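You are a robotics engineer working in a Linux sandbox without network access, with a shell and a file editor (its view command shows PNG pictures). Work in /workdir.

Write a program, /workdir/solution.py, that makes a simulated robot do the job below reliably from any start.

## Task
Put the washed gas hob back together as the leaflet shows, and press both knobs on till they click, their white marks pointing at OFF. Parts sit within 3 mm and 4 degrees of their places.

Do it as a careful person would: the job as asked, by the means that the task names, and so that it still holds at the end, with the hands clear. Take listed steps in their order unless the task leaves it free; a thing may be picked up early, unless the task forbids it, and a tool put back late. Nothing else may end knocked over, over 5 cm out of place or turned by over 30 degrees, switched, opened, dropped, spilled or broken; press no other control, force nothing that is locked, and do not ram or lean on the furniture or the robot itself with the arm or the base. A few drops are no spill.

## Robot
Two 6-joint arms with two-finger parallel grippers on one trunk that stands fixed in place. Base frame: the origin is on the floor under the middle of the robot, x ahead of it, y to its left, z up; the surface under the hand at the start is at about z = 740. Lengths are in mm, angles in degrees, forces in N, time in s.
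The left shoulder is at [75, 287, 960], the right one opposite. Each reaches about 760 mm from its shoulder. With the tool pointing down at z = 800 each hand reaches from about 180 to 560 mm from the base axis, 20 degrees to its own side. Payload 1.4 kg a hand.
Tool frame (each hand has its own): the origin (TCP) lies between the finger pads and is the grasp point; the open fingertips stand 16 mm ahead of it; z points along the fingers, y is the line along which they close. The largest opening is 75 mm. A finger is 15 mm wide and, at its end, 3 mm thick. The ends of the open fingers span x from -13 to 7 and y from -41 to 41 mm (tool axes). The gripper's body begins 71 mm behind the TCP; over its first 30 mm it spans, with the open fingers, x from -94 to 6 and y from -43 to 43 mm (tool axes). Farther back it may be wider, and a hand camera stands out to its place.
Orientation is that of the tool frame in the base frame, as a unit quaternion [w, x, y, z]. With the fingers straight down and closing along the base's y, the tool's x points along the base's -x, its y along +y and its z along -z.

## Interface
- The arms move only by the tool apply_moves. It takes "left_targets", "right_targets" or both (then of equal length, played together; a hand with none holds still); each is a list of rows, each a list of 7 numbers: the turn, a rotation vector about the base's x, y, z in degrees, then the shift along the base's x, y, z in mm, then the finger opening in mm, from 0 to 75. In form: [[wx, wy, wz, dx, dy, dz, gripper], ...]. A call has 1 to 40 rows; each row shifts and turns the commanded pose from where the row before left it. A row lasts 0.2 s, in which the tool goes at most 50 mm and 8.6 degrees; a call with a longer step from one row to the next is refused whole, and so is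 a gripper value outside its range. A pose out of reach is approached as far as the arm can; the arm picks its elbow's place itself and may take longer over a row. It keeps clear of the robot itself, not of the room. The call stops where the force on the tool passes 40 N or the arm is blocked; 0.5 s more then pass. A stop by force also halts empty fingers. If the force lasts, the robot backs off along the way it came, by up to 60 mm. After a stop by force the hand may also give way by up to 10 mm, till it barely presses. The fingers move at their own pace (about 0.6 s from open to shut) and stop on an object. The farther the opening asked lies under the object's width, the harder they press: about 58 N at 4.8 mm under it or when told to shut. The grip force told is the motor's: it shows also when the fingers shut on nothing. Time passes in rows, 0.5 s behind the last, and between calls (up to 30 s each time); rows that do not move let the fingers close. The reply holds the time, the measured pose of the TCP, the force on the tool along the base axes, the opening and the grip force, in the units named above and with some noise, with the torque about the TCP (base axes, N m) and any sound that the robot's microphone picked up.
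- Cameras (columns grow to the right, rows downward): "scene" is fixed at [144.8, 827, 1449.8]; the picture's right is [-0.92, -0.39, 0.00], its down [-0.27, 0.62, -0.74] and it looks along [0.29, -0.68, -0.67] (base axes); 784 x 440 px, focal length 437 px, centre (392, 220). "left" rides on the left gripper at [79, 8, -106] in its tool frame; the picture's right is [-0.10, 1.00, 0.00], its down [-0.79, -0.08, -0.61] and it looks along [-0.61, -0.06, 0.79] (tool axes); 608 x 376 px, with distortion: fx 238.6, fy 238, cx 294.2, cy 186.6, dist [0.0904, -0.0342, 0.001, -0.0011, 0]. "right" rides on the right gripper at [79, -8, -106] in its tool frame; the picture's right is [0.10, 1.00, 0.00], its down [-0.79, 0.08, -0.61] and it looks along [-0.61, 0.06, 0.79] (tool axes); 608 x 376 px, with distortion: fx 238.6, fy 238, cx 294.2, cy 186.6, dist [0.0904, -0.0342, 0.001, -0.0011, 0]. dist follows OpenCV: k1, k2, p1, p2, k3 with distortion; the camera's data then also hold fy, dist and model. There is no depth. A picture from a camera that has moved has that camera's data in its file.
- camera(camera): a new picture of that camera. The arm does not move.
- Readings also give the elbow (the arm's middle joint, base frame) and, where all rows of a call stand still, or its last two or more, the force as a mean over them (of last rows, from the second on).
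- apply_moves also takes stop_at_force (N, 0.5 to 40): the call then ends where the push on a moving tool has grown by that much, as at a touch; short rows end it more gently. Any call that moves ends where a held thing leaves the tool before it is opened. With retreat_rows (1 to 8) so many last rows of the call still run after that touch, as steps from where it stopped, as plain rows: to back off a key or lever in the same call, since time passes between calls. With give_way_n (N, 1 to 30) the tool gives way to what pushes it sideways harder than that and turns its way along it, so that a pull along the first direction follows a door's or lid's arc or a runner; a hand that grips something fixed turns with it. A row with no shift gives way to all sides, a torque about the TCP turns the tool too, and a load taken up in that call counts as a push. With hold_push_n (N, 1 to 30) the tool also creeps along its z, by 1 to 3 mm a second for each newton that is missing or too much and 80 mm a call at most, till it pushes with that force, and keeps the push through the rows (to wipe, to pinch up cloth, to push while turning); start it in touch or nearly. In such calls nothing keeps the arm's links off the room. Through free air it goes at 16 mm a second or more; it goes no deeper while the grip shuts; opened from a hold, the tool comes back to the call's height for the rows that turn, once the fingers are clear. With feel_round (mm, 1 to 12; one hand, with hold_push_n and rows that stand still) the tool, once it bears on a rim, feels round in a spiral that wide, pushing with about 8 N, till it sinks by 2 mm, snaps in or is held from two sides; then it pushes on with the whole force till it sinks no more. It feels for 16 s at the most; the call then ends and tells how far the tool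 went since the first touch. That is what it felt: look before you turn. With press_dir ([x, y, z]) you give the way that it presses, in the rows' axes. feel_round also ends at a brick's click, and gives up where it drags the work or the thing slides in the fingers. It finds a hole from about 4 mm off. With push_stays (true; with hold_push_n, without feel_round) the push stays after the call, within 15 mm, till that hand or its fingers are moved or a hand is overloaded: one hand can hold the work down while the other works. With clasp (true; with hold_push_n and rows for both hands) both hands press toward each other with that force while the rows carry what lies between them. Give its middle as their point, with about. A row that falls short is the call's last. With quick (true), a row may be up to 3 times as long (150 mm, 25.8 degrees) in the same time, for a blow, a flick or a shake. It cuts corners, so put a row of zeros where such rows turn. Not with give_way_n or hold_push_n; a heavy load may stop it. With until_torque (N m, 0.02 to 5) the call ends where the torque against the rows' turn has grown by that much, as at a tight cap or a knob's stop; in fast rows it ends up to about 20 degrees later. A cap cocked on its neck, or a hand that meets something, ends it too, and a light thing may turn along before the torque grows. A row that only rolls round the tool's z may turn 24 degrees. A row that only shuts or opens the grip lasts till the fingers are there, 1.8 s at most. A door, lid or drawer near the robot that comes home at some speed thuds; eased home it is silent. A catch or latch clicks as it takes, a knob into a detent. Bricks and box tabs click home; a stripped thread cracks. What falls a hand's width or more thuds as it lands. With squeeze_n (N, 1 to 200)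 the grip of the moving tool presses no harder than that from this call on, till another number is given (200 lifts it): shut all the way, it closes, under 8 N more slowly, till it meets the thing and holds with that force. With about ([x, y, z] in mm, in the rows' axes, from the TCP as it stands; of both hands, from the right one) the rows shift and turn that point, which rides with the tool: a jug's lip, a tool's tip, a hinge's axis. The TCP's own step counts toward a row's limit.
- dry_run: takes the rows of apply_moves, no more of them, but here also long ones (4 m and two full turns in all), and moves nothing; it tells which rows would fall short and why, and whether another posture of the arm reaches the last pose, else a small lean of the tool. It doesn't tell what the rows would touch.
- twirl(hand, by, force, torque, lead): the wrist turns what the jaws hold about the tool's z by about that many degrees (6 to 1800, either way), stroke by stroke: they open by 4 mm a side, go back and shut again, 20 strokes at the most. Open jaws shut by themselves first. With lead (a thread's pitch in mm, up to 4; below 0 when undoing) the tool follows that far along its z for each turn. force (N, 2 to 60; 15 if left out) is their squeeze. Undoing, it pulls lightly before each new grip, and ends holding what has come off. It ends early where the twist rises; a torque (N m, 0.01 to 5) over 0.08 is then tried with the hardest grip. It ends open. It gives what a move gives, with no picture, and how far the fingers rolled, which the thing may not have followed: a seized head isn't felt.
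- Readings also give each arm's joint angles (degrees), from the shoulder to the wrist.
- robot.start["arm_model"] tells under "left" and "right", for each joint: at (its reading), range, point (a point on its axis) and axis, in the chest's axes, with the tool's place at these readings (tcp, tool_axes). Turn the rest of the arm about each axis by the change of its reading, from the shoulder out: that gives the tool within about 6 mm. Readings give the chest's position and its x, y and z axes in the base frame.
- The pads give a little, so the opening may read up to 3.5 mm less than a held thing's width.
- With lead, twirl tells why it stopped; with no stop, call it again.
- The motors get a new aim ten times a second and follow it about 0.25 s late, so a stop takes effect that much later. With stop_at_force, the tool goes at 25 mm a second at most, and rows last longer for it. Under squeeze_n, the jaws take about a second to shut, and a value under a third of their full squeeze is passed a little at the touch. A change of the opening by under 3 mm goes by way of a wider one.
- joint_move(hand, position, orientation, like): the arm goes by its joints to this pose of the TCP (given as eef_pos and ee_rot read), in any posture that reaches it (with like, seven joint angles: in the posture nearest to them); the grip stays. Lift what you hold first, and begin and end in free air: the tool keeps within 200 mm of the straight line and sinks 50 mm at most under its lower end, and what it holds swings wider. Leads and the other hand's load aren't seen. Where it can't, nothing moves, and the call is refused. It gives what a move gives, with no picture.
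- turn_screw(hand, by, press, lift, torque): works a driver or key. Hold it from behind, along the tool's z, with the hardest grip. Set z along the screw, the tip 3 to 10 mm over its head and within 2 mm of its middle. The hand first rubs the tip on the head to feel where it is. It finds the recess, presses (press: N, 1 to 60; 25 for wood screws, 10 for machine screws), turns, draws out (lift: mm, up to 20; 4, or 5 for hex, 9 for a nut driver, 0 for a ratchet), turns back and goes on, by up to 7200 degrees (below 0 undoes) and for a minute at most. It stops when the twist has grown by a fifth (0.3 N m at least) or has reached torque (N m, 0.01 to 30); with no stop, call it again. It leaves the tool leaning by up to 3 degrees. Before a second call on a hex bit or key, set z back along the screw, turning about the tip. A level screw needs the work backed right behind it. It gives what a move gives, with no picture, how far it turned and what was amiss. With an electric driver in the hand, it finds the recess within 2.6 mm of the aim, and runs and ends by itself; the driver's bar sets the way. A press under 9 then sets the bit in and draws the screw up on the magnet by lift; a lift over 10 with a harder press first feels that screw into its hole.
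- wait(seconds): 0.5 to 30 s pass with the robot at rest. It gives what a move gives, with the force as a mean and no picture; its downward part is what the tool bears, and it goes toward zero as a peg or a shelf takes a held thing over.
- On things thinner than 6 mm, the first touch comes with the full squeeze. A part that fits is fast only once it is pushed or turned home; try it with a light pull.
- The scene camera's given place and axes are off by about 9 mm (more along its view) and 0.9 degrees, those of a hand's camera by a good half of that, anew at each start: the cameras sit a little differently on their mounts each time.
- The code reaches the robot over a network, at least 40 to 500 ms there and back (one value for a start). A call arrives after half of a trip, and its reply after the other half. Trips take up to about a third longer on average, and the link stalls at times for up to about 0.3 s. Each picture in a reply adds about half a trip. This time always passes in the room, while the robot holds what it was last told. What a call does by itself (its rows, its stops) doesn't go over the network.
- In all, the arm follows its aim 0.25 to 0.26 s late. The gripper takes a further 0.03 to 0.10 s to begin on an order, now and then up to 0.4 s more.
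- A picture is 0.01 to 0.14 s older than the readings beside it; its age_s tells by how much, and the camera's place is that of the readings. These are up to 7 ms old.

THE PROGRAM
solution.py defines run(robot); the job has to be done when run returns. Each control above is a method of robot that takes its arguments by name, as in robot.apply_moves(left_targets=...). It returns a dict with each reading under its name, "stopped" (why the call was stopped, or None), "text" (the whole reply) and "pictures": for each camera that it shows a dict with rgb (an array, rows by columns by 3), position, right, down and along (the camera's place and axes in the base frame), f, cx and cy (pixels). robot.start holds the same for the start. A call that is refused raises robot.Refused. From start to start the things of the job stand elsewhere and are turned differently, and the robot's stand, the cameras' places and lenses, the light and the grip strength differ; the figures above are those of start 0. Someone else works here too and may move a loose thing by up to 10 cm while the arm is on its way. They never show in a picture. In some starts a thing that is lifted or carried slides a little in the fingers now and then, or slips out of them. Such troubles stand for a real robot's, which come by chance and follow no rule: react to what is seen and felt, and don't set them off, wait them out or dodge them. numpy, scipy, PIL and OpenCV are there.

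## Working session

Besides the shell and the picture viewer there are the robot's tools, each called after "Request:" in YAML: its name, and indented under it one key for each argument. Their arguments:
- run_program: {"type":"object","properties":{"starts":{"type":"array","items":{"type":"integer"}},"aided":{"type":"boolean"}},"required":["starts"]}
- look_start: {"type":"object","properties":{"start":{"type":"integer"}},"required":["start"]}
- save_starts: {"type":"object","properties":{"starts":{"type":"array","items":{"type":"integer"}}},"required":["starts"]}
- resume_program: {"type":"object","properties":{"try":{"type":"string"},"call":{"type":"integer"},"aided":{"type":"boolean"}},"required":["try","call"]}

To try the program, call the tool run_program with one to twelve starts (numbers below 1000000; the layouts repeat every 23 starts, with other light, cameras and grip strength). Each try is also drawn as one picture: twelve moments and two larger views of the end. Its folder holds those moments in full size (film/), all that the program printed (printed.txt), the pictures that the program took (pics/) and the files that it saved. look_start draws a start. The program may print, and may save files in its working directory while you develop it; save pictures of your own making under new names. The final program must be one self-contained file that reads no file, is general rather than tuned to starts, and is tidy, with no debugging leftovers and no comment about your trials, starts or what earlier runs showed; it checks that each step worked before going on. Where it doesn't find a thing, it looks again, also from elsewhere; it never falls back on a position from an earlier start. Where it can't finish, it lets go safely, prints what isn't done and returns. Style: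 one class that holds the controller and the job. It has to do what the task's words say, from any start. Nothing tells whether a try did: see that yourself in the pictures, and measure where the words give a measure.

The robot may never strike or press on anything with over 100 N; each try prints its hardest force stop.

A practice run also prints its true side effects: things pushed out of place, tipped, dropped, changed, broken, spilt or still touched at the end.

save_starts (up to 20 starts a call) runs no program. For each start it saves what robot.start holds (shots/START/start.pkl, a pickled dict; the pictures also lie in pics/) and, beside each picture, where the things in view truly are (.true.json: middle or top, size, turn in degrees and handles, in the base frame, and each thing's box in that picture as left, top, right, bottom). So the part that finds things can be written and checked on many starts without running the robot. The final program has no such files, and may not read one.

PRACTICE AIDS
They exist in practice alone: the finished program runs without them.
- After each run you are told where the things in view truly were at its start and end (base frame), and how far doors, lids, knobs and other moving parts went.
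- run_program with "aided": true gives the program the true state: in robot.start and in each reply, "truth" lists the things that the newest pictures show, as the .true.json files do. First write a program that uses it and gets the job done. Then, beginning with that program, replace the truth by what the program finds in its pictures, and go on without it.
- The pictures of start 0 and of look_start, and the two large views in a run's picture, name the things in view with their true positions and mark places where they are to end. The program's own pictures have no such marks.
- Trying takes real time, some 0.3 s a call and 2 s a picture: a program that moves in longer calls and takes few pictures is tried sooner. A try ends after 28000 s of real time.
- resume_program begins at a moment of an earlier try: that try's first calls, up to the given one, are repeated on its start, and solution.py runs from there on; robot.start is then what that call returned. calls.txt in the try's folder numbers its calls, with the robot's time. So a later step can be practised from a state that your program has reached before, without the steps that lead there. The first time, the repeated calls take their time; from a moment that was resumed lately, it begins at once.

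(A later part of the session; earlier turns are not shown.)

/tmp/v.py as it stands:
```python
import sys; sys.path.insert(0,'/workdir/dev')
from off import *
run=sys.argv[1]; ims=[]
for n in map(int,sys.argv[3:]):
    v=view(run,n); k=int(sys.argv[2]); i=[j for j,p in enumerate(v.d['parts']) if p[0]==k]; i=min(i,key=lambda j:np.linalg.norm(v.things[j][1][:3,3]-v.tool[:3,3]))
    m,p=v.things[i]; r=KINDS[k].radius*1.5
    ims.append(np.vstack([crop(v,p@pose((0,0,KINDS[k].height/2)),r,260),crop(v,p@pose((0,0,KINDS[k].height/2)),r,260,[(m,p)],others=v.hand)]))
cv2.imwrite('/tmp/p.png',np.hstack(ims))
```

```bash
cd /workdir; W=170 dev/lg 043_start211 156 225 | head -150
```

```text
156 look 62 left hob 0.91 399 innov [0.4 0.7 0.3 | -0.1 0 -0.0]
156 examine large burner cap q 0.63 share 0.63 n 28 [0.2 0.1 0.2 | 0 0 0.0]
156 examine large burner cap q 0.66 share 0.66 n 31 [0.8 0.1 -0.2 | -0.4 0.3 0.0]
156 SEATED large burner cap True [0.2 0.1 0.2 | 0 0 0.0]
156 INSTALL small burner cap 0 real 504 cpu 56
156 PLAN small burner cap right grip (0, 0, 0) tilt 20 az 70 -> 21 cost 1.6 final [528. -127.6 814.] 0.2s
157 cross left [220. 362.3 1020.] err [1.2 -0.5 1.3]
158 cross right [284.7 -225.1 800.2] err [0.1 -0.1 1.4]
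159 look 63 right hob 0.70 91 innov [-0.1 -0.4 0 | 0 0 0.0]
159 examine small burner cap q 0.79 share 0.79 n 50 [0.3 0.4 0 | 0 -0.1 0.0]
160 drive [-0.2 0.6 -19.4] err [1.1 0.2 2.1] bias [0. -0.1 0.2 -0.2 0.1 0.]
161 drive [-1.3 0.4 -19.1] err [0.5 -0.9 0.5] bias [0. 0. 0.2 -0.1 0.1 0.]
162 look 64 right hob 0.62 46 innov [-0.2 0.2 0 | 0 0 -0.0]
162 examine small burner cap q 0.73 share 0.73 n 45 [0.2 0.4 -0.3 | 0.1 -0.1 -0.0]
163 fingers 0 43.4 moved [-0.3 -0.2 -0.6]
164 drive [0.1 -0.3 25.] err [-1.5 -0. -1.2] bias [0. -0.1 0.2 -0.2 0.1 0.]
165 look 65 right hob 0.70 75 innov [-0.1 0.1 0.1 | 0 0 0.0]
165 load q 0.97 0.00 [-0.1 -0.1 -0.1 | -0.1 0.3 0.0] 
165 PUT small burner cap True
166 cross right [523.2 -129.4 871.5] err [2.3 -0.9 2.2]
167 look 66 right hob 0.84 283 innov [0 0.3 -0.4 | 0.1 0 -0.0]
167 load q 0.60 0.65 [-0.2 -0.2 -0.2 | -0.4 0.4 -0.0] off [1.8 1.2 34.5 | -0.1 -0.1 0.1]
168 drive [0.3 -0.6 -19.5] err [-0.4 1.9 1.] bias [0. -0.1 0.4 -0.2 0.1 0.]
169 look 67 right hob 0.84 247 innov [0.5 -0.7 0.4 | 0.1 0 0.0]
169 load q 0.62 0.63 [-0.2 -0.1 -0.2 | 0 0.5 -0.0] off [1.5 1.9 15.6 | 1.4 -0.3 0.1]
170 press [-2.4 -0.9 -21.3] err [1.3 0.3 4.9] bias [0. -0.1 0.4 -0.2 0.1 0.] F [0.6 0.3 2.5]
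171 look 68 right hob 0.79 215 innov [-0.5 0.4 -0.5 | 0 0 -0.0]
171 load q 0.69 0.69 [-0.3 0 -0.1 | 0 0.2 0.0] off [0.8 0.8 -0.2 | 0.6 -0.4 0.1]
173 fingers 59 59.1 moved [-0.1 0. -0.]
174 drive [-0.3 0.5 31.8] err [-2.2 -1.5 -4.9] bias [0. -0.2 0.1 -0.2 0.1 0.]
175 look 69 right hob 0.85 306 innov [0.4 0.1 0.4 | 0 0 -0.0]
175 examine small burner cap q 0.44 share 0.52 n 18 [0.4 -0.1 0 | 0 0.2 -0.0]
175 examine small burner cap q 0.44 share 0.51 n 17 [0.6 0.3 -0.7 | 0.7 0 -0.0]
176 cross right [512.9 -132.2 915.6] err [0.1 -0.9 0.4]
177 look 70 right hob 0.87 445 innov [0.1 0.7 -0.2 | -0.1 0 -0.1]
177 examine small burner cap q 0.56 share 0.56 n 26 [0.6 -0.3 0 | 0.1 0.2 -0.0]
177 examine small burner cap q 0.72 share 0.72 n 32 [0 -3.3 -1.7 | 2.8 -0.5 0.0]
177 SEATED small burner cap False [0 -3.3 -1.7 | 2.8 -0.5 0.0]
177 PLAN small burner cap right grip (0, 0, 0) tilt 20 az 31 -> 21 cost 1.3 final [528. -127.6 814.] 0.2s
178 cross right [521.8 -132. 872.5] err [-0.9 0.7 -0.4]
179 look 71 right hob 0.88 365 innov [-0.1 -0.9 0.1 | 0.1 0 0.2]
179 examine small burner cap q 0.74 share 0.74 n 24 [0.3 0.1 -0.9 | 2.3 0.3 0.0]
180 drive [0.6 -0. -18.5] err [-0.1 0.8 2.8] bias [0. -0.1 0.3 -0.3 0.1 -0.]
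181 drive [-0.3 -0.1 -20.] err [0.7 -0.8 -0.] bias [0. -0.1 0.3 -0.3 0.1 -0.]
182 look 72 right hob 0.81 240 innov [-0.5 0 -0.4 | 0 0 -0.0]
182 examine small burner cap q 0.67 share 0.80 n 24 [-1.2 -0.2 -0.9 | 1.0 1.8 0.0]
183 fingers 0 43.4 moved [-0.1 0. -1.3]
184 drive [0.1 -0.2 25.] err [-4.3 -1.3 -7.8] bias [0. -0.3 -0.1 -0.2 0.1 -0.]
185 look 73 right hob 0.81 287 innov [0.8 0.4 0.4 | 0 0.1 -0.1]
185 load q 0.16 0.44 [0 0 0 | 0 0 0.0] 
185 PUT small burner cap True
186 cross right [526.6 -126.9 871.4] err [0.3 0.1 6.3]
187 look 74 right hob 0.85 294 innov [0 0 0.2 | -0.1 0 0.0]
187 load q 0.00 0.29 [0 0 0 | 0 0 0.0] off [0.1 0.5 38.1 | 0.4 0 0.3]
188 drive [1. 1.2 -23.1] err [2.1 -0.3 6.8] bias [0. -0.3 0.6 -0.8 0.1 -0.]
189 look 75 right hob 0.83 268 innov [0 -0.1 0.1 | 0 0 -0.0]
189 load q 0.12 0.39 [0 0 0 | 0 0 0.0] off [1.3 4.0 21.7 | 1.4 -0.3 -0.1]
190 drive [-2.5 1.4 -7.] err [1.5 -2.2 -1.] bias [0. -0.3 0.6 -0.7 0.1 -0.]
191 look 76 right hob 0.80 243 innov [0 0.1 0 | 0 0 -0.0]
191 load q 0.11 0.58 SLID [0.3 0.9 2.6 | 7.0 -1.7 -0.0] off [1.7 3.4 16.4 | 7.9 -2.0 -0.2]
192 drive [-13.7 -5. -1.6] err [0. 1.2 -1.2] bias [0. -0.3 0.4 -0.5 0.1 -0.]
193 look 77 right hob 0.86 276 innov [0.2 -1.1 -0.3 | 0 0 0.1]
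193 load q 0.00 0.29 [0 0 0 | 0 0 0.0] off [-1.9 -13.4 13.7 | 1.1 -0.1 -0.2]
194 drive [-0.6 1. 1.2] err [-0.5 -2.1 -4.] bias [0. -0.3 0.2 -0.4 0.1 -0.]
195 look 78 right hob 0.87 259 innov [0.3 1.2 -0.2 | -0.1 0 -0.1]
195 load q 0.00 0.00 [0 0 0 | 0 0 0.0] off [-3.0 -15.3 11.0 | 0.5 0.1 -0.2]
196 drive [1.4 0.9 4.1] err [1.2 -2.2 -0.6] bias [0. -0.4 0.2 -0.4 0.1 -0.]
197 look 79 right hob 0.87 283 innov [0 -0.5 0.2 | 0.1 0 -0.0]
197 load q 0.00 0.42 [0 0 0 | 0 0 0.0] off [0.1 -13.6 14.3 | 1.0 -0.3 -0.4]
198 drive [-1.3 2.2 0.8] err [1. -1.7 0.3] bias [0. -0.6 0.7 -0.6 0.1 -0.]
199 look 80 right hob 0.86 282 innov [0.1 0.5 -0.1 | 0 0 -0.0]
199 load q 0.00 0.48 [0 0 0 | 0 0 0.0] off [-1.1 -13.6 15.3 | 0.8 0 -0.4]
200 drive [-0.8 1.5 -0.3] err [1.2 -2.6 0.6] bias [0.1 -0.4 0.3 -0.4 0.1 -0.]
201 look 81 right hob 0.86 274 innov [-0.3 -0.4 0 | 0 0 0.0]
201 load q 0.00 0.46 [0 0 0 | 0 0 0.0] off [0.6 -13.5 15.8 | 1.3 -0.1 -0.6]
202 drive [-1.7 2.8 -0.9] err [1.6 -1.4 1.3] bias [0.1 -0.5 0.6 -0.5 0.1 -0.]
203 press [1.4 -0.6 -22.] err [1.9 2. 13.6] bias [0.1 -0.5 0.6 -0.5 0.1 -0.] F [-3.4 -1.9 1.8]
204 look 82 right hob 0.85 261 innov [0.1 0 0 | 0 0 0.0]
204 load q 0.00 0.42 [0 0 0 | 0 0 0.0] off [-0.2 -9.5 7.8 | 1.0 0 -0.4]
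205 drive [-12.6 -4.1 19.1] err [-0.7 2.1 -1.2] bias [0. -0.2 -0.1 0. 0.1 -0.]
206 look 83 right hob 0.85 340 innov [-0.2 0.2 0.6 | 0 0 0.0]
206 load q 0.00 0.43 [0 0 0 | 0 0 0.0] off [-5.5 -21.8 25.1 | 0.4 0 -0.1]
207 drive [8.6 3.7 -10.] err [-1.4 -1.9 0.2] bias [0. -0.3 0. 0. 0.1 -0.]
208 look 84 right hob 0.86 294 innov [0.5 0.6 -0.3 | 0 0 -0.1]
208 load q 0.22 0.00 [0 0 0 | 0 0 0.0] off [-4.1 -15.1 15.5 | 0.4 0 -0.1]
209 drive [3.3 -1.5 -0.5] err [-3.2 3. -0.6] bias [0. -0.5 0.3 -0.3 0.1 -0.]
210 look 85 right hob 0.86 289 innov [0.2 -0.9 0.1 | 0.1 0 0.1]
210 load q 0.00 0.00 [0 0 0 | 0 0 0.0] off [-4.5 -14.6 14.3 | 0.3 0 -0.0]
211 drive [2.6 -0.5 0.6] err [-0.8 4.1 -0.9] bias [-0. -0.4 0.2 -0.1 0.1 -0.]
212 look 86 right hob 0.85 281 innov [-0.3 0.1 -0.2 | 0 0 0.0]
212 load q 0.00 0.53 SLID [0.1 1.1 0.3 | 4.9 -0.7 0.0] off [-6.5 -9.5 14.6 | 6.1 -0.9 0.1]
213 drive [-17.7 -10.6 0.1] err [-2.1 1.2 -0.7] bias [-0. -0.6 0.3 -0.3 0.1 -0.]
214 look 87 right hob 0.88 386 innov [0.1 -0.7 0.2 | 0.1 0 0.1]
214 load q 0.29 0.48 [0 0 0 | 0 0 0.0] off [-8.4 -33.7 13.8 | 0.4 -0.2 0.1]
215 drive [2.6 -1.3 1.3] err [-0.4 3.7 1.8] bias [-0. -0.5 0.4 -0.3 0.1 -0.]
216 look 88 right hob 0.87 372 innov [0.1 0.8 -0.1 | -0.1 0 -0.0]
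216 load q 0.00 0.27 [0 0 0 | 0 0 0.0] off [-10 -30.2 16.9 | 1.4 -0.1 0.2]
217 drive [-3.5 -5.2 -2.] err [0.9 3.2 1.4] bias [-0. -0.6 0.7 -0.3 0.1 -0.]
218 look 89 right hob 0.87 379 innov [-0.7 -0.3 -0.1 | 0 0 0.0]
218 load q 0.25 0.36 [0 0 0 | 0 0 0.0] off [-9.2 -32.8 16.4 | 1.4 -0.2 0.1]
219 drive [2.3 -1.9 -1.3] err [-0.7 2.8 1.6] bias [-0. -0.5 0.7 -0.3 0.1 -0.]
220 look 90 right hob 0.87 375 innov [0.6 -0.1 0.2 | 0 0 -0.0]
220 load q 0.00 0.37 [0 0 0 | 0 0 0.0] off [-9.2 -31.6 16.4 | 1.2 -0.1 0.1]
221 drive [0.8 -2. -1.5] err [-0.2 1.7 2.3] bias [0. -0.6 1. -0.6 0.1 -0.]
222 press [0.3 0.8 -23.2] err [-1.9 -1.6 12.8] bias [0. -0.6 1. -0.6 0.1 -0.] F [-5.4 -3.2 2.1]
223 look 91 right hob 0.88 381 innov [0.4 -0.5 -0.2 | 0 0 0.0]
223 load q 0.25 0.32 [0 0 0 | 0 0 0.0] off [-8.4 -34.3 7.1 | -0.5 0 0.1]
224 drive [-6.1 -3.5 19.8] err [1.8 0.3 -3.7] bias [0. -0.6 0.8 -0.6 0.1 -0.]
225 look 92 right hob 0.87 434 innov [-0.9 0.9 0.4 | 0 0 -0.1]
225 load q 0.23 0.39 [0 0 0 | 0 0 0.0] off [-8.6 -38.2 22.8 | 0.4 -0.1 -0.1]
```

```bash
cd /workdir; python3 /tmp/v.py 043_start211 4 68 69 70 71 72 73 74
```

```text
(no output)
```

View /tmp/p.png

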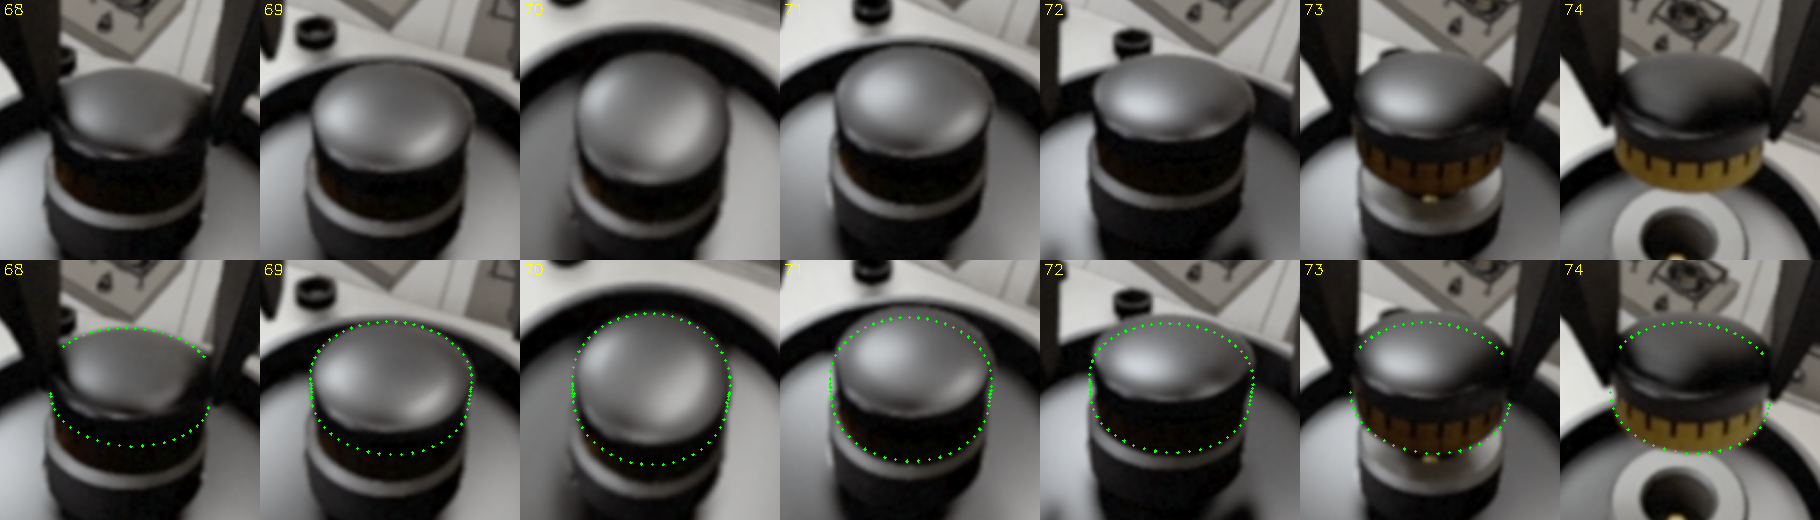

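```bash
cd /workdir; grep -H "SEATED.*False" runs/0[234]*/log.txt | cut -c1-170; echo; grep -h "SEATED" runs/0[234]*/log.txt | wc -l; echo; grep -H "TROUBLE" runs/0[34]*/log.txt | sed -E 's/^runs\/([^\/]*)\/log.txt:[0-9]+ [0-9]+ /\1 /' | cut -c1-150 | uniq -c
```

```text
runs/020_start17/log.txt:145 345 SEATED large burner cap False [-0.1 -0.1 -0.0 | 0.0 -0.1 0.0]
runs/020_start3/log.txt:174 384 SEATED large burner cap False [0.7 -0.2 1.5 | -2.8 -2.7 0.0]
runs/020_start8/log.txt:164 343 SEATED small burner crown False [-1.2 -0.4 -0.9 | 1.2 -1.7 0.0]
runs/020_start8/log.txt:266 491 SEATED small burner crown False [2.4 1.9 0.2 | 0.4 0.0 0.0]
runs/020_start8/log.txt:432 754 SEATED small burner cap False [0.0 0.0 0.0 | -0.0 0.1 -0.0]
runs/027_start4/log.txt:188 422 SEATED small burner cap False [-1.9 -3.4 -1.4 | 1.8 -2.5 0.0]
runs/041_start109/log.txt:209 461 SEATED small burner cap False [-2.3 -2.4 -1.5 | 2.0 -2.8 -0.0]
runs/043_start204/log.txt:165 374 SEATED small burner cap False [-1.4 -3.0 -1.3 | 2.7 -2.7 -0.0]
runs/043_start211/log.txt:177 389 SEATED small burner cap False [-0.0 -3.3 -1.7 | 2.8 -0.5 0.0]

672

      1 030_start24 TROUBLE the right arm was stopped: right hand out of reach, approached as far as the arm can
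      2 030_start26 TROUBLE the pan support does not go down into its place
      3 030_start26 TROUBLE the knob bezel is not where it was
      1 030_start28 TROUBLE the small burner crown is not where it was
      2 030_start40 TROUBLE the knob bezel is not where it was
      1 030_start40 TROUBLE the right arm was stopped: right hand out of reach, approached as far as the arm can
      7 030_start40 TROUBLE the knob bezel is not where it was
      1 030_start44 TROUBLE the knob bezel is not where it was
      1 030_start48 TROUBLE the large burner cap is not where it was
      9 030_start63 TROUBLE the knob bezel is not where it was
      1 030_start63 TROUBLE the right arm was stopped: right hand out of reach, approached as far as the arm can
      1 030_start63 TROUBLE the knob bezel is not where it was
      1 032_start24 TROUBLE the large burner cap is not where it was
      1 032_start31 TROUBLE the small burner cap is not where it was
      1 032_start40 TROUBLE the left arm was stopped: left hand out of reach, approached as far as the arm can
      1 032_start40 TROUBLE the large burner cap is not where it was
      1 032_start40 TROUBLE the fingers closed to 6.5 mm on the large burner cap
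      2 032_start40 TROUBLE the large burner cap is not where it was
      1 032_start40 TROUBLE the left arm was stopped: left hand out of reach, approached as far as the arm can
     10 032_start63 TROUBLE a drip ring is not to be found
      8 035_start12 TROUBLE the right arm was stopped: stopped in row 5 (right hand): the arm was blocked; the commanded pose is now the measured one
      1 035_start12 TROUBLE the pan support does not go down into its place
     12 035_start12 TROUBLE no grasp brings the knob bezel to its place
      1 037_start12 TROUBLE the right arm was stopped: stopped in row 3 (right hand): the force on the tool passed its limit at 40 N (the readings are from af
      1 037_start12 TROUBLE the left arm was stopped: stopped in row 5 (left hand): the force on the tool passed its limit at 40 N (the readings are from afte
      3 037_start12 TROUBLE the hob is not where it was moved to
      3 037_start12 TROUBLE the right arm was stopped: stopped in row 5 (right hand): the force on the tool passed its limit at 40 N (the readings are from af
      6 037_start12 TROUBLE the hob is not where it was moved to
      1 038_start12 TROUBLE the right arm was stopped: stopped in row 5 (right hand): the force on the tool passed its limit at 40 N (the readings are from af
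     10 038_start12 TROUBLE the hob is not where it was moved to
      1 039_start12 TROUBLE the right arm was stopped: stopped in row 5 (right hand): the force on the tool passed its limit at 40 N (the readings are from af
      2 039_start12 TROUBLE the left arm was stopped: stopped in row 5 (left hand): the force on the tool passed its limit at 40 N (the readings are from afte
      1 039_start12 TROUBLE the left arm was stopped: stopped in row 4 (left hand): the force on the tool passed its limit at 40 N (the readings are from afte
      1 039_start12 TROUBLE the left arm was stopped: stopped in row 5 (left hand): the force on the tool passed its limit at 40 N (the readings are from afte
      2 039_start12 TROUBLE the right arm was stopped: stopped in row 5 (right hand): the force on the tool passed its limit at 40 N (the readings are from af
      1 039_start12 TROUBLE the left arm was stopped: stopped in row 5 (left hand): the force on the tool passed its limit at 40 N (the readings are from afte
      1 040_start12 TROUBLE the right arm was stopped: stopped in row 5 (right hand): the force on the tool passed its limit at 40 N (the readings are from af
      1 040_start12 TROUBLE the left arm was stopped: stopped in row 5 (left hand): the force on the tool passed its limit at 40 N (the readings are from afte
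      1 040_start12 TROUBLE the right arm was stopped: stopped in row 5 (right hand): the force on the tool passed its limit at 40 N (the readings are from af
      1 041_start109 TROUBLE the left arm was stopped: left hand out of reach, approached as far as the arm can
      1 041_start35 TROUBLE the left arm was stopped: stopped in row 7 (left hand): the held thing left the tool; the commanded pose is now the measured one
      1 041_start86 TROUBLE the right arm was stopped: stopped in row 1 (right hand): the held thing left the tool; the commanded pose is now the measured one
      1 041_start86 TROUBLE the knob bezel does not go down into its place
      4 042_start25 TROUBLE dropped on purpose
      9 042_start25 TROUBLE the small burner crown is not where it was
      1 042_start25 TROUBLE the fingers closed to 0.0 mm on the small burner crown
      3 042_start25 TROUBLE the small burner crown is not where it was
      4 042_start27 TROUBLE dropped on purpose
      1 042_start27 TROUBLE the small burner crown does not go down into its place
      1 042_start27 TROUBLE the fingers closed to 0.0 mm on the small burner crown
      1 042_start27 TROUBLE the small burner crown does not go down into its place
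      2 042_start27 TROUBLE dropped on purpose
     13 042_start27 TROUBLE the small burner cap does not go down into its place
      2 043_start202 TROUBLE the right arm was stopped: stopped in row 8 (right hand): the arm was blocked; the commanded pose is now the measured one
      1 043_start202 TROUBLE the pan support is not where it was
      1 043_start205 TROUBLE the knob bezel is not where it was
      1 043_start208 TROUBLE the small burner crown does not go down into its place
      1 043_start208 TROUBLE the small burner crown is not where it was
      1 043_start209 TROUBLE the left arm was stopped: stopped in row 7 (left hand): the held thing left the tool; the commanded pose is now the measured one
      1 043_start210 TROUBLE the right arm was stopped: stopped in row 7 (right hand): the held thing left the tool; the commanded pose is now the measured on
      1 043_start210 TROUBLE the pan support is not where it was
      1 043_start211 TROUBLE the small burner cap does not go down into its place
```

```bash
cd /workdir; cat dev/geo.py
```

```text
from functools import lru_cache
from types import SimpleNamespace

import cv2
import numpy as np
from scipy.spatial import ConvexHull, cKDTree
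from scipy.spatial.transform import Rotation

# ---------------------------------------------------------------- poses (4 x 4 matrices, mm)


def unit(v):
    return v / np.maximum(np.linalg.norm(v, axis=-1, keepdims=True), 1e-12)


def rot(vector):
    """Rotation matrix of a rotation vector in radians."""
    return cv2.Rodrigues(np.asarray(vector, float))[0]


def rotvec(matrix):
    return Rotation.from_matrix(matrix).as_rotvec()


def pose(at=(0, 0, 0), turn=None, yaw=0.0):
    out = np.eye(4)
    out[:3, :3] = rot([0, 0, np.radians(yaw)]) if turn is None else turn
    out[:3, 3] = at
    return out


def inv(p):
    return pose(-p[:3, :3].T @ p[:3, 3], p[:3, :3].T)


def apply(p, points):
    return np.asarray(points, float) @ p[:3, :3].T + p[:3, 3]


def lifted(p, height):
    return pose((0, 0, height)) @ p


def nudged(p, step):
    """The pose shifted by step[:3] and turned by step[3:], both in its own axes."""
    return p @ pose(step[:3], rot(step[3:6]))


def offset(a, b):
    """The step that nudges pose a to pose b."""
    d = inv(a) @ b
    return np.r_[d[:3, 3], rotvec(d[:3, :3])]


def yaw_of(p):
    return np.degrees(np.arctan2(p[1, 0] - p[0, 1], p[0, 0] + p[1, 1]))


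def lean_of(p):
    return np.degrees(np.arccos(np.clip(p[2, 2], -1, 1)))


def wrap(angle, period=360.0):
    return (angle + period / 2) % period - period / 2


def jacobian(place_of, x):
    """How the pose place_of(x) is nudged by each element of x."""
    place = place_of(x)
    return np.array([offset(place, place_of(x + step)) for step in np.eye(len(x)) * 1e-5]).T * 1e5


def spread(mm, degrees):
    """Information matrix of a pose with these standard deviations along and about its axes."""
    return np.diag(1 / np.r_[np.ones(3) * mm, np.radians(np.ones(3) * degrees)] ** 2)


# ---------------------------------------------------------------- solid models

BLACK, GLOSS, BRASS, METAL, PLATE, WHITE, HAND, NOTHING = range(8)
SHADE = np.array([0, 1, 1, 2, 2, 3, 0, 2])      # the surfaces ranked by brightness


def lathe(tone, profile, at=(0, 0), faint=()):
    """A turned body of one tone, or one a stretch. Its (r, z) profile runs anticlockwise; faint corners don't show."""
    return SimpleNamespace(tone=tone, profile=np.array(profile, float), at=np.array(at, float), faint=faint)


def hull(tone, corners, pitch=3.0):
    """A convex body around these corners."""
    return SimpleNamespace(tone=tone, corners=np.array(corners, float), pitch=pitch)


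def box(tone, xs, ys, zs, yaw=0.0, pitch=3.0):
    return hull(tone, apply(pose(yaw=yaw), [(x, y, z) for x in xs for y in ys for z in zs]), pitch)


def solid(*bodies):
    """Joins bodies to a model: faces to cast rays on, and points with tangents along its edges."""
    cones, planes, points, tangents = [], [], [], []
    for body in bodies:
        if hasattr(body, "profile"):
            for i, (r, z) in enumerate(body.profile):
                if r > 0 and i not in body.faint:
                    a = np.linspace(0, 2 * np.pi, int(16 + 1.5 * r + .01), endpoint=False) + .1
                    points.append(np.c_[body.at[0] + r * np.cos(a), body.at[1] + r * np.sin(a), z + 0 * a])
                    tangents.append(np.c_[-np.sin(a), np.cos(a), 0 * a])
            tones = np.broadcast_to(body.tone, len(body.profile) - 1)
            cones += [[*body.at, *a, *b, tone] for a, b, tone in zip(body.profile, body.profile[1:], tones)]
            continue
        shell = ConvexHull(body.corners)
        planes.append((np.unique(shell.equations.round(6), axis=0), body.tone))
        edges = {tuple(sorted(set(shell.simplices[i]) & set(shell.simplices[j])))
                 for i, near in enumerate(shell.neighbors) for j in near
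                 if shell.equations[i, :3] @ shell.equations[j, :3] < .999}
        for a, b in (body.corners[list(e)] for e in sorted(edges)):
            count = int(np.linalg.norm(b - a) / body.pitch + .51)
            points.append(a + (b - a) * (np.arange(count)[:, None] + .5) / max(count, 1))
            tangents.append(np.tile(unit(b - a), (count, 1)))
    points = np.vstack(points)
    centre = (points.min(0) + points.max(0)) / 2
    return SimpleNamespace(cones=np.array(cones).reshape(-1, 7), planes=planes, points=points, centre=centre,
                           tangents=np.vstack(tangents), radius=np.linalg.norm(points - centre, axis=1).max() + 3)


def edges_of(model, eye):
    """Points and tangents of the model's edges and of its outlines as seen from eye."""
    points, tangents = [model.points], [model.tangents]
    for x, y, r0, z0, r1, z1, _ in model.cones[model.cones[:, 5] - model.cones[:, 3] > 2.2]:
        cosine = (r0 + (r1 - r0) * (eye[2] - z0) / (z1 - z0)) / np.hypot(eye[0] - x, eye[1] - y)
        if abs(cosine) < 1:
            count = int((z1 - z0) / 1.5 + .01)
            share = (np.arange(count)[:, None] + .5) / count
            for a in np.arctan2(eye[1] - y, eye[0] - x) + np.arccos(cosine) * np.array([-1, 1]):
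                low = np.array([x + r0 * np.cos(a), y + r0 * np.sin(a), z0])
                high = np.array([x + r1 * np.cos(a), y + r1 * np.sin(a), z1])
                points.append(low + share * (high - low))
                tangents.append(np.tile(unit(high - low), (count, 1)))
    return np.vstack(points), np.vstack(tangents)


def cast(model, eye, rays):
    """For each ray from eye: how many ray lengths away it meets the model, and the tone there."""
    depth, tone = np.full(len(rays), np.inf), np.full(len(rays), NOTHING)
    near = np.linalg.norm(np.cross(unit(rays), model.centre - eye), axis=1) < model.radius
    if not near.any():
        return depth, tone
    rays, hits, tones = rays[near], [], []
    with np.errstate(divide="ignore", invalid="ignore"):
        if len(model.cones):
            x, y, r0, z0, r1, z1, cone_tones = model.cones.T
            dx, dy, dz = rays.T[:, :, None]
            ex, ey, ez = eye[0] - x, eye[1] - y, eye[2] - z0
            flat = z1 == z0
            slope = (r1 - r0) / np.where(flat, 1, z1 - z0)
            r = r0 + slope * ez
            a, b = dx * dx + dy * dy - (slope * dz) ** 2, dx * ex + dy * ey - slope * dz * r
            root = np.sqrt(b * b - a * (ex * ex + ey * ey - r * r))
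            t = np.where(flat, -ez / dz, (-b - np.sign(z1 - z0) * root) / a)
            share = np.where(flat, (np.hypot(ex + t * dx, ey + t * dy) - r0) / (r1 - r0), (ez + t * dz) / (z1 - z0))
            hits.append(np.where((t > 0) & (share >= 0) & (share <= 1), t, np.inf))
            tones += list(cone_tones)
        for planes, plane_tone in model.planes:
            rate = rays @ planes[:, :3].T
            t = -(planes[:, :3] @ eye + planes[:, 3]) / rate
            enter, leave = np.where(rate < 0, t, -np.inf).max(1), np.where(rate >= 0, t, np.inf).min(1)
            hits.append(np.where((enter < leave) & (enter > 0), enter, np.inf)[:, None])
            tones.append(plane_tone)
    hits = np.hstack(hits)
    depth[near] = hits.min(1)
    tone[near] = np.where(np.isfinite(depth[near]), np.array(tones, int)[hits.argmin(1)], NOTHING)
    return depth, tone


def cast_all(things, xy):
    """Depth and tone at these image-plane points; things are (model, pose in the camera) pairs."""
    rays = np.c_[xy, np.ones(len(xy))]
    depth, tone = np.full(len(xy), np.inf), np.full(len(xy), NOTHING)
    for model, place in things:
        d, t = cast(model, inv(place)[:3, 3], rays @ place[:3, :3])
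        tone, depth = np.where(d < depth, t, tone), np.minimum(d, depth)
    return depth, tone


# ---------------------------------------------------------------- fitting models to pictures


def camera_pose(picture):
    u, _, vt = np.linalg.svd(np.array([picture["right"], picture["down"], picture["along"]]).T)
    return pose(picture["position"], u @ vt)


def develop(picture):
    """A picture made ready for measuring: a grey plane, one in which even gleaming brass is dark, and the lens."""
    rgb = cv2.GaussianBlur(np.asarray(picture["rgb"], np.float32), (0, 0), .6)
    light = np.maximum(np.percentile(rgb[:len(rgb) // 2], 75, axis=(0, 1)), .6 * np.percentile(rgb, 90, axis=(0, 1)))
    rgb *= 140 / np.maximum(light, 20).astype(np.float32)
    return SimpleNamespace(rgb=rgb, grey=rgb @ np.float32([.3, .5, .2]), blue=rgb @ np.float32([-.6, -.15, 1]),
                           f=np.array([picture["f"], picture.get("fy", picture["f"])]),
                           centre=np.array([picture["cx"], picture["cy"]]), dist=picture.get("dist", np.zeros(5)))


def pixels(view, xy):
    """Pixel places of image-plane points (x / z, y / z)."""
    k1, k2, p1, p2, k3 = view.dist
    x, y = xy[..., 0], xy[..., 1]
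    r2 = np.minimum(x * x + y * y, 2.6)
    scale = 1 + r2 * (k1 + r2 * (k2 + r2 * k3))
    bent = np.stack([x * scale + 2 * p1 * x * y + p2 * (r2 + 2 * x * x),
                     y * scale + 2 * p2 * x * y + p1 * (r2 + 2 * y * y)], -1)
    return bent * view.f + view.centre


def unbend(view, uv):
    """Image-plane points of pixel places."""
    xy = (uv - view.centre) / view.f
    for _ in range(8):
        xy = xy + .9 * (uv - pixels(view, xy)) / view.f
    return xy


def in_frame(view, uv, margin=3):
    return ((uv > margin) & (uv < np.array(view.grey.shape[::-1]) - 1 - margin)).all(-1)


def sample(plane, uv):
    return cv2.remap(plane, uv.astype(np.float32), None, cv2.INTER_LINEAR, borderMode=cv2.BORDER_REPLICATE)


def flatten(place, points, tangents):
    """Image-plane places and normals of edge points, and their depths."""
    p, t = apply(place, points), tangents @ place[:3, :3].T
    xy = p[:, :2] / np.maximum(p[:, 2:], 1)
    along = unit(t[:, :2] - xy * t[:, 2:])
    return xy, np.c_[-along[:, 1], along[:, 0]], p[:, 2]


def visible_edges(view, model, place, others, clearance=3.0):
    """The model's edge points that the camera sees, with the sense of the contrast expected across them."""
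    points, tangents = edges_of(model, inv(place)[:3, 3])
    xy, normals, z = flatten(place, points, tangents)
    index = np.flatnonzero((z > 20) & in_frame(view, pixels(view, xy)))
    xy, normals, z = xy[index], normals[index] / view.f[0], z[index]
    sides = np.vstack([xy - .7 * normals, xy + .7 * normals])
    depth, tone = (a.reshape(2, -1) for a in cast_all([(model, place), *others], sides))
    own = cast_all([(model, place)], np.vstack([xy, sides]))[0].reshape(3, -1)
    wide = np.vstack([xy - clearance * normals, xy + clearance * normals])
    cover = cast_all(others, wide)[0].reshape(2, -1)
    sense = np.sign(SHADE[tone[1]] - SHADE[tone[0]])
    keep = (own[0] > z - .8) & (np.abs(own[1:] - z).min(0) < 4 + z / 40) & (cover.min(0) > z - 2)
    keep &= (depth.max(0) > z - 4) & (SHADE[tone].max(0) > 0)
    index = index[keep]
    return SimpleNamespace(index=index, points=points[index], tangents=tangents[index], sense=sense[keep],
                           brass=((tone == BRASS).any(0) & (SHADE[tone].min(0) > 0))[keep],
                           sure=np.where((sense == 0) | (SHADE[tone].max(0) < 2), .3, 1)[keep])


def share_in_frame(view, model, place):
    return in_frame(view, pixels(view, flatten(place, model.points, model.tangents)[0])).mean()


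def share_in_sight(view, model, place, others):
    """The share of the model's edges in the picture that these other things leave in sight."""
    left, whole = (len(visible_edges(view, model, place, things).points) for things in (others, ()))
    return left / max(whole, 1)


def edge_profiles(view, edges, place, reach):
    """The contrast in the expected sense along each edge point's normal, at half-pixel steps."""
    xy, normals, _ = flatten(place, edges.points, edges.tangents)
    steps = np.arange(-2 * reach - 2, 2 * reach + 3) / 2
    uv = pixels(view, xy[:, None] + normals[:, None] * steps[:, None] / view.f[0])
    values = np.where(edges.brass[:, None], sample(view.blue, uv), sample(view.grey, uv))
    slope = (values[:, 2:] - values[:, :-2]) * in_frame(view, uv[:, 1:-1], 0)
    return xy, normals, steps[1:-1], np.where(edges.sense[:, None] == 0, np.abs(slope), slope * edges.sense[:, None])


def match_edges(view, edges, place, reach):
    """Where each edge lies in the picture (image plane), its normal, and the weight of that find."""
    xy, normals, steps, slope = edge_profiles(view, edges, place, reach)
    left, mid, right = slope[:, :-2], slope[:, 1:-1], slope[:, 2:]
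    merit = np.where((mid >= left) & (mid > right) & (mid > 2.5), np.sqrt(np.abs(mid)), 0)
    merit *= np.exp(-.5 * (steps[1:-1] / (.7 * reach)) ** 2)
    best = np.arange(len(xy)), merit.argmax(1)
    bend = np.minimum(left[best] - 2 * mid[best] + right[best], -1e-6)
    shift = steps[1:-1][best[1]] + np.clip(.25 * (left[best] - right[best]) / bend, -.5, .5)
    weight = (merit[best] > 0) * np.clip(mid[best] / 14, 0, 1) * np.where(edges.sense == 0, .6, 1)
    return xy + normals * shift[:, None] / view.f[0], normals, weight


def edge_errors(view, place, points, found, normals):
    """Pixel distances from model points to their finds, and their rates with a nudge of the pose."""
    p = apply(place, points)
    xy = p[:, :2] / p[:, 2:]
    rate = np.c_[normals, -(normals * xy).sum(1)] * view.f[0] / p[:, 2:] @ place[:3, :3]
    return ((found - xy) * normals).sum(1) * view.f[0], np.c_[rate, np.cross(points, rate)]


def fit(view, model, place, prior, others=(), reaches=(8, 5, 3, 2, 2), start=None):
    """Fits the model's pose in the camera to the picture's edges, held to `place` by the information `prior`.

    Gives the pose, the information that the picture adds, and the share and count of edge points that agree.
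    """
    now = place if start is None else start
    failed = SimpleNamespace(place=now, info=np.zeros((6, 6)), share=0.0, count=0, seen=0)
    for reach in reaches:
        edges = visible_edges(view, model, now, others)
        if len(edges.points) < 8:
            return failed
        found, normals, weight = match_edges(view, edges, now, reach)
        swell = 0.0     # blur moves every dark-to-light edge a little toward one side
        for scale in np.array([.6, .4, .3, .25]) * reach:
            error, rate = edge_errors(view, now, edges.points, found, normals)
            error, rate = error - swell * edges.sense, np.c_[rate, edges.sense]
            w = weight / (1 + (error / scale) ** 2) ** 2 * .25 / scale ** 2
            info = rate.T @ (rate * w[:, None])
            info[6, 6] += 25
            pull = rate.T @ (w * error) + np.r_[prior @ offset(now, place), -25 * swell]
            step = np.linalg.solve(info + np.pad(prior, (0, 1)), pull)
            now, swell = nudged(now, step), swell + step[6]
    agree = (np.abs(error) < 1) & (weight > .15)
    return SimpleNamespace(place=now, info=info[:6, :6] - np.outer(info[6, :6], info[6, :6]) / info[6, 6],
                           share=np.average(agree, weights=edges.sure), count=agree.sum(), seen=len(agree))


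def slopes(view, others, brass):
    """The picture's brightness slopes, cut to a length under 1, and zero where these known things are in sight."""
    smooth = cv2.GaussianBlur(view.blue if brass else view.grey, (0, 0), 1.0)
    slope = np.dstack([cv2.Sobel(smooth, cv2.CV_32F, 1, 0), cv2.Sobel(smooth, cv2.CV_32F, 0, 1)]) / 8
    slope /= np.sqrt((slope ** 2).sum(2, keepdims=True) + 2.0 ** 2)
    return cv2.copyMakeBorder((slope * uncovered(view, others)[..., None])[1:-1, 1:-1], 1, 1, 1, 1, cv2.BORDER_CONSTANT)


def uncovered(view, things):
    """A mask of the pixels in which none of these things is in sight."""
    rows, columns = view.grey.shape
    uv = np.stack(np.meshgrid(np.arange(1.5, columns, 4), np.arange(1.5, rows, 4)), -1)
    free = np.isinf(cast_all(things, unbend(view, uv.reshape(-1, 2)))[0]).reshape(uv.shape[:2])
    return cv2.erode(cv2.resize(np.uint8(free), (columns, rows), interpolation=cv2.INTER_NEAREST), np.ones((5, 5)))


def scan(view, slope, model, place, span):
    """Slides the model over the plane it stands on. Gives how well it matches at best (up to 1), and that pose."""
    edges = visible_edges(view, model, place, ())
    if len(edges.points) < 16:
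        return 0.0, place
    some = np.linspace(0, len(edges.points) - 1, 56).astype(int)
    normals, sense = flatten(place, edges.points[some], edges.tangents[some])[1], edges.sense[some]
    steps = np.arange(-span, span, np.linalg.norm(place[:3, 3]) / 110)
    shifts = np.stack(np.meshgrid(steps, steps), -1).reshape(-1, 2)
    p = np.float32(apply(place, edges.points[some]) + (shifts @ place[:3, :2].T)[:, None])
    found = sample(slope, pixels(view, p[..., :2] / np.maximum(p[..., 2:], 1)))
    across = found[..., 0] * normals[:, 0] + found[..., 1] * normals[:, 1]
    along = found[..., 1] * normals[:, 0] - found[..., 0] * normals[:, 1]
    score = np.average(across * np.where(sense == 0, across, np.abs(across) * sense) - along ** 2, 1, edges.sure[some])
    return score.max(), place @ pose((*shifts[score.argmax()], 0))


def dark_spots(view, others):
    """Image-plane places of the most marked small spots that are darker than all around them."""
    light, depths = np.log(view.grey + 10), []
    for radius in (4, 6, 9, 13, 18):
        circle = cv2.circle(np.zeros((2 * radius + 1,) * 2, np.uint8), (radius, radius), radius, 1)
        around = cv2.erode(cv2.GaussianBlur(light, (0, 0), 1), circle)
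        depths.append(around - cv2.GaussianBlur(light, (0, 0), radius / 4))
    depth = cv2.GaussianBlur(np.max(depths, axis=0), (0, 0), 1) * uncovered(view, others)
    rows, columns = np.nonzero((depth == cv2.dilate(depth, np.ones((11, 11)))) & (depth > .15))
    return unbend(view, np.c_[columns, rows][np.argsort(-depth[rows, columns])[:40]])
```

```bash
cd /workdir; grep -nE "PLAN|TROUBLE|SEATED|SEARCH|RECOVER|SLID|heard|INSTALL|END|leant|REPLY" runs/043_start202/log.txt | cut -c1-200 | sed -n '18,60p'; echo; grep -nE "PLAN|TROUBLE|SEATED|SEARCH|RECOVER|SLID|heard|INSTALL|END|leant|REPLY" runs/043_start208/log.txt | cut -c1-200 | sed -n '8,40p'
```

```text
263:171 388 SEATED large burner cap True [-0.0 -0.2 0.2 | -0.4 0.0 0.0]
264:171 388 INSTALL small burner cap 0 real 550 cpu 58
265:171 388 PLAN small burner cap right grip (0, 0, 0) tilt 34 az 60 -> 26 cost 2.0 final [625.8 -86.2 814. ] 0.2s
281:182 418   load q 0.65 0.83 SLID [-0.3 -0.6 0.6 | -2.1 0.7 0.0] off [0.3 0.3 34.6 | -1.9 0.5 0.2]
284:184 421   load q 0.57 0.73 SLID [0.1 0.6 -0.5 | -0.1 0.5 -0.0] off [-0.0 3.0 13.2 | 0.5 0.2 -0.1]
301:194 435 SEATED small burner cap True [0.0 0.1 0.4 | 0.2 -0.1 -0.0]
302:194 435 INSTALL pan support 0 real 624 cpu 61
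304:194 435 SEARCH pan support None
329:211 478 PLAN pan support left grip (-47, 0, 0) tilt 34 az 32 -> 6 cost 2.0 final [606.1  98.8 791. ] 0.0s
363:233 547 SEATED pan support True [-0.0 -0.0 -0.6 | -0.0 -0.0 0.2]
364:233 547 INSTALL pan support 1 real 857 cpu 139
365:233 547 PLAN pan support right grip (-47, 0, 0) tilt 50 az -28 -> 6 cost 3.2 final [625.8 -86.2 791. ] 0.0s
381:245 576   REPLY ['stopped in row 8 (right hand): the arm was blocked; the commanded pose is now the measured one']
382:245 576 TROUBLE the right arm was stopped: stopped in row 8 (right hand): the arm was blocked; the commanded pose is now the measured one
383:245 576 RECOVER left None 19.7
384:245 576 RECOVER right pan support 6.8
397:256 596 PLAN pan support right grip (-47, 0, 0) tilt 50 az -28 -> 6 cost 7.6 final [625.8 -86.2 791. ] 0.3s
406:263 608   REPLY ['stopped in row 8 (right hand): the arm was blocked; the commanded pose is now the measured one']
407:263 608 TROUBLE the right arm was stopped: stopped in row 8 (right hand): the arm was blocked; the commanded pose is now the measured one
408:263 608 RECOVER left None 19.7
409:263 608 RECOVER right pan support 6.8
410:265 612   REPLY ['stopped in row 8 (right hand): the arm was blocked; the commanded pose is now the measured one']
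413:269 618 RECOVER left None 19.7
414:269 618 RECOVER right None 19.7
417:271 622 PLAN pan support right grip (-47, 0, 0) tilt 40 az -26 -> 6 cost 8.1 final [625.8 -86.2 791. ] 0.3s
421:273 625 TROUBLE the pan support is not where it was
422:273 625 RECOVER left None 19.7
423:273 625 RECOVER right None 21.8
426:275 629 SEARCH pan support [ 749.9 -332.1  750.3]
431:277 632 PLAN pan support right grip (-47, 0, 0) tilt 40 az -27 -> 6 cost 12.2 final [625.8 -86.2 791. ] 0.3s
473:303 681 SEATED pan support True [0.3 0.1 -0.6 | -0.1 0.2 -0.1]
474:303 681 INSTALL knob bezel 0 real 1029 cpu 151
475:303 681 PLAN knob bezel left grip (0, 0, 0) tilt 20 az -40 -> -14 cost 0.4 final [484.7  85.8 791. ] 0.3s
510:326 727 SEATED knob bezel True [0.2 -0.1 0.0 | 0.1 -0.1 0.0]
511:326 727 INSTALL knob bezel 1 real 1087 cpu 155
512:326 727 PLAN knob bezel right grip (0, 0, 0) tilt 11 az 30 -> 6 cost 0.3 final [504.5 -99.1 791. ] 0.3s
551:351 775 SEATED knob bezel True [-0.1 0.1 -0.2 | 0.1 -0.0 -0.0]
552:351 775 INSTALL hob knob 0 real 1143 cpu 157
553:351 775 PLAN hob knob left grip (0, 0, 0) tilt 20 az -16 -> -54 cost 1.5 final [484.7  85.8 800. ] 0.3s
584:373 824   REPLY ['heard: snap']
593:377 830 SEATED hob knob True [0.0 0.1 -0.1 | -0.2 -0.2 -0.5]
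594:377 830 INSTALL hob knob 1 real 1226 cpu 162
595:377 830 PLAN hob knob right grip (0, 0, 0) tilt 11 az 19 -> 16 cost 0.9 final [504.5 -99.1 800. ] 0.2s

123:80 193 INSTALL large burner crown 0 real 346 cpu 49
124:80 193 PLAN large burner crown right grip (0, 0, 0) tilt 27 az 0 -> 30 cost 6.9 RELAY [511.3 -41.4 791. ] 1.6s
148:97 224 PLAN large burner crown left grip (0, 0, 0) tilt 45 az -40 -> -20 cost 2.4 final [633.  52. 802.] 0.2s
170:112 257   load q 0.65 0.77 SLID [-0.4 0.5 0.3 | -1.3 0.7 0.0] off [0.4 -0.5 0.7 | -1.4 0.9 -0.2]
176:116 263 SEATED large burner crown True [0.2 -0.3 0.9 | -0.2 -0.0 -0.0]
177:116 263 INSTALL small burner crown 0 real 425 cpu 53
178:116 263 PLAN small burner crown right grip (0, 0, 0) tilt 50 az 30 -> 10 cost 4.6 final [ 633.6 -134.   802. ] 0.2s
266:174 355 TROUBLE the small burner crown does not go down into its place
267:174 355 RECOVER left None 72.5
268:174 355 RECOVER right small burner crown 42.1
280:183 375 PLAN small burner crown left grip (0, 0, 0) tilt 27 az -10 -> -40 cost 7.4 RELAY [511.3 -41.4 791. ] 1.0s
294:187 392 TROUBLE the small burner crown is not where it was
295:187 392 RECOVER left None 66.5
298:189 396 RECOVER right None 58.0
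299:189 396 SEARCH small burner crown [456.2 208.2 742.3]
304:191 398 PLAN small burner crown left grip (0, 0, 0) tilt 27 az 30 -> -40 cost 7.7 RELAY [511.3 -41.4 791. ] 1.0s
331:210 432 PLAN small burner crown right grip (0, 0, 0) tilt 40 az 30 -> 20 cost 2.6 final [ 633.6 -134.   802. ] 0.2s
356:227 467   load q 0.63 0.79 SLID [-0.0 -0.7 0.6 | 0.6 0.9 0.0] off [-0.3 4.3 20.4 | 2.0 0.9 0.1]
390:248 494 SEATED small burner crown True [0.1 0.4 0.6 | 0.0 0.1 0.0]
391:248 494 INSTALL large burner cap 0 real 808 cpu 66
392:248 494 PLAN large burner cap left grip (0, 0, 0) tilt 45 az -30 -> -20 cost 3.7 final [633.  52. 814.] 0.2s
404:257 516   load q 0.36 0.55 SLID [1.0 -0.5 -2.7 | -0.6 -1.0 -0.0] 
408:259 523   load q 0.36 0.83 SLID [-1.5 0.6 2.3 | 0.9 1.4 -0.0] off [0.6 -1.8 40.6 | 0.6 0.5 -0.0]
414:263 528   load q 0.42 0.60 SLID [0.2 0.1 -0.5 | 1.7 0.1 0.0] off [1.8 -0.8 -0.8 | 1.6 0.0 0.0]
420:267 534 SEATED large burner cap True [0.1 -0.1 -0.1 | 0.2 0.0 -0.0]
421:267 534 INSTALL small burner cap 0 real 881 cpu 68
422:267 534 PLAN small burner cap right grip (0, 0, 0) tilt 40 az 20 -> 20 cost 2.3 final [ 633.6 -134.   814. ] 0.2s
438:278 557   load q 0.58 0.71 SLID [-0.0 0.1 -0.8 | -1.3 1.8 -0.0] 
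466:294 582 SEATED small burner cap True [0.2 -0.3 0.4 | -0.1 -0.1 -0.0]
467:294 582 INSTALL pan support 0 real 963 cpu 71
469:294 582 PLAN pan support left grip (-47, 0, 0) tilt 34 az 5 -> 0 cost 1.9 final [633.  52. 791.] 0.0s
516:323 634 SEATED pan support True [-0.4 -0.5 -0.5 | 0.1 0.0 0.3]
517:323 634 INSTALL pan support 1 real 1059 cpu 75
```

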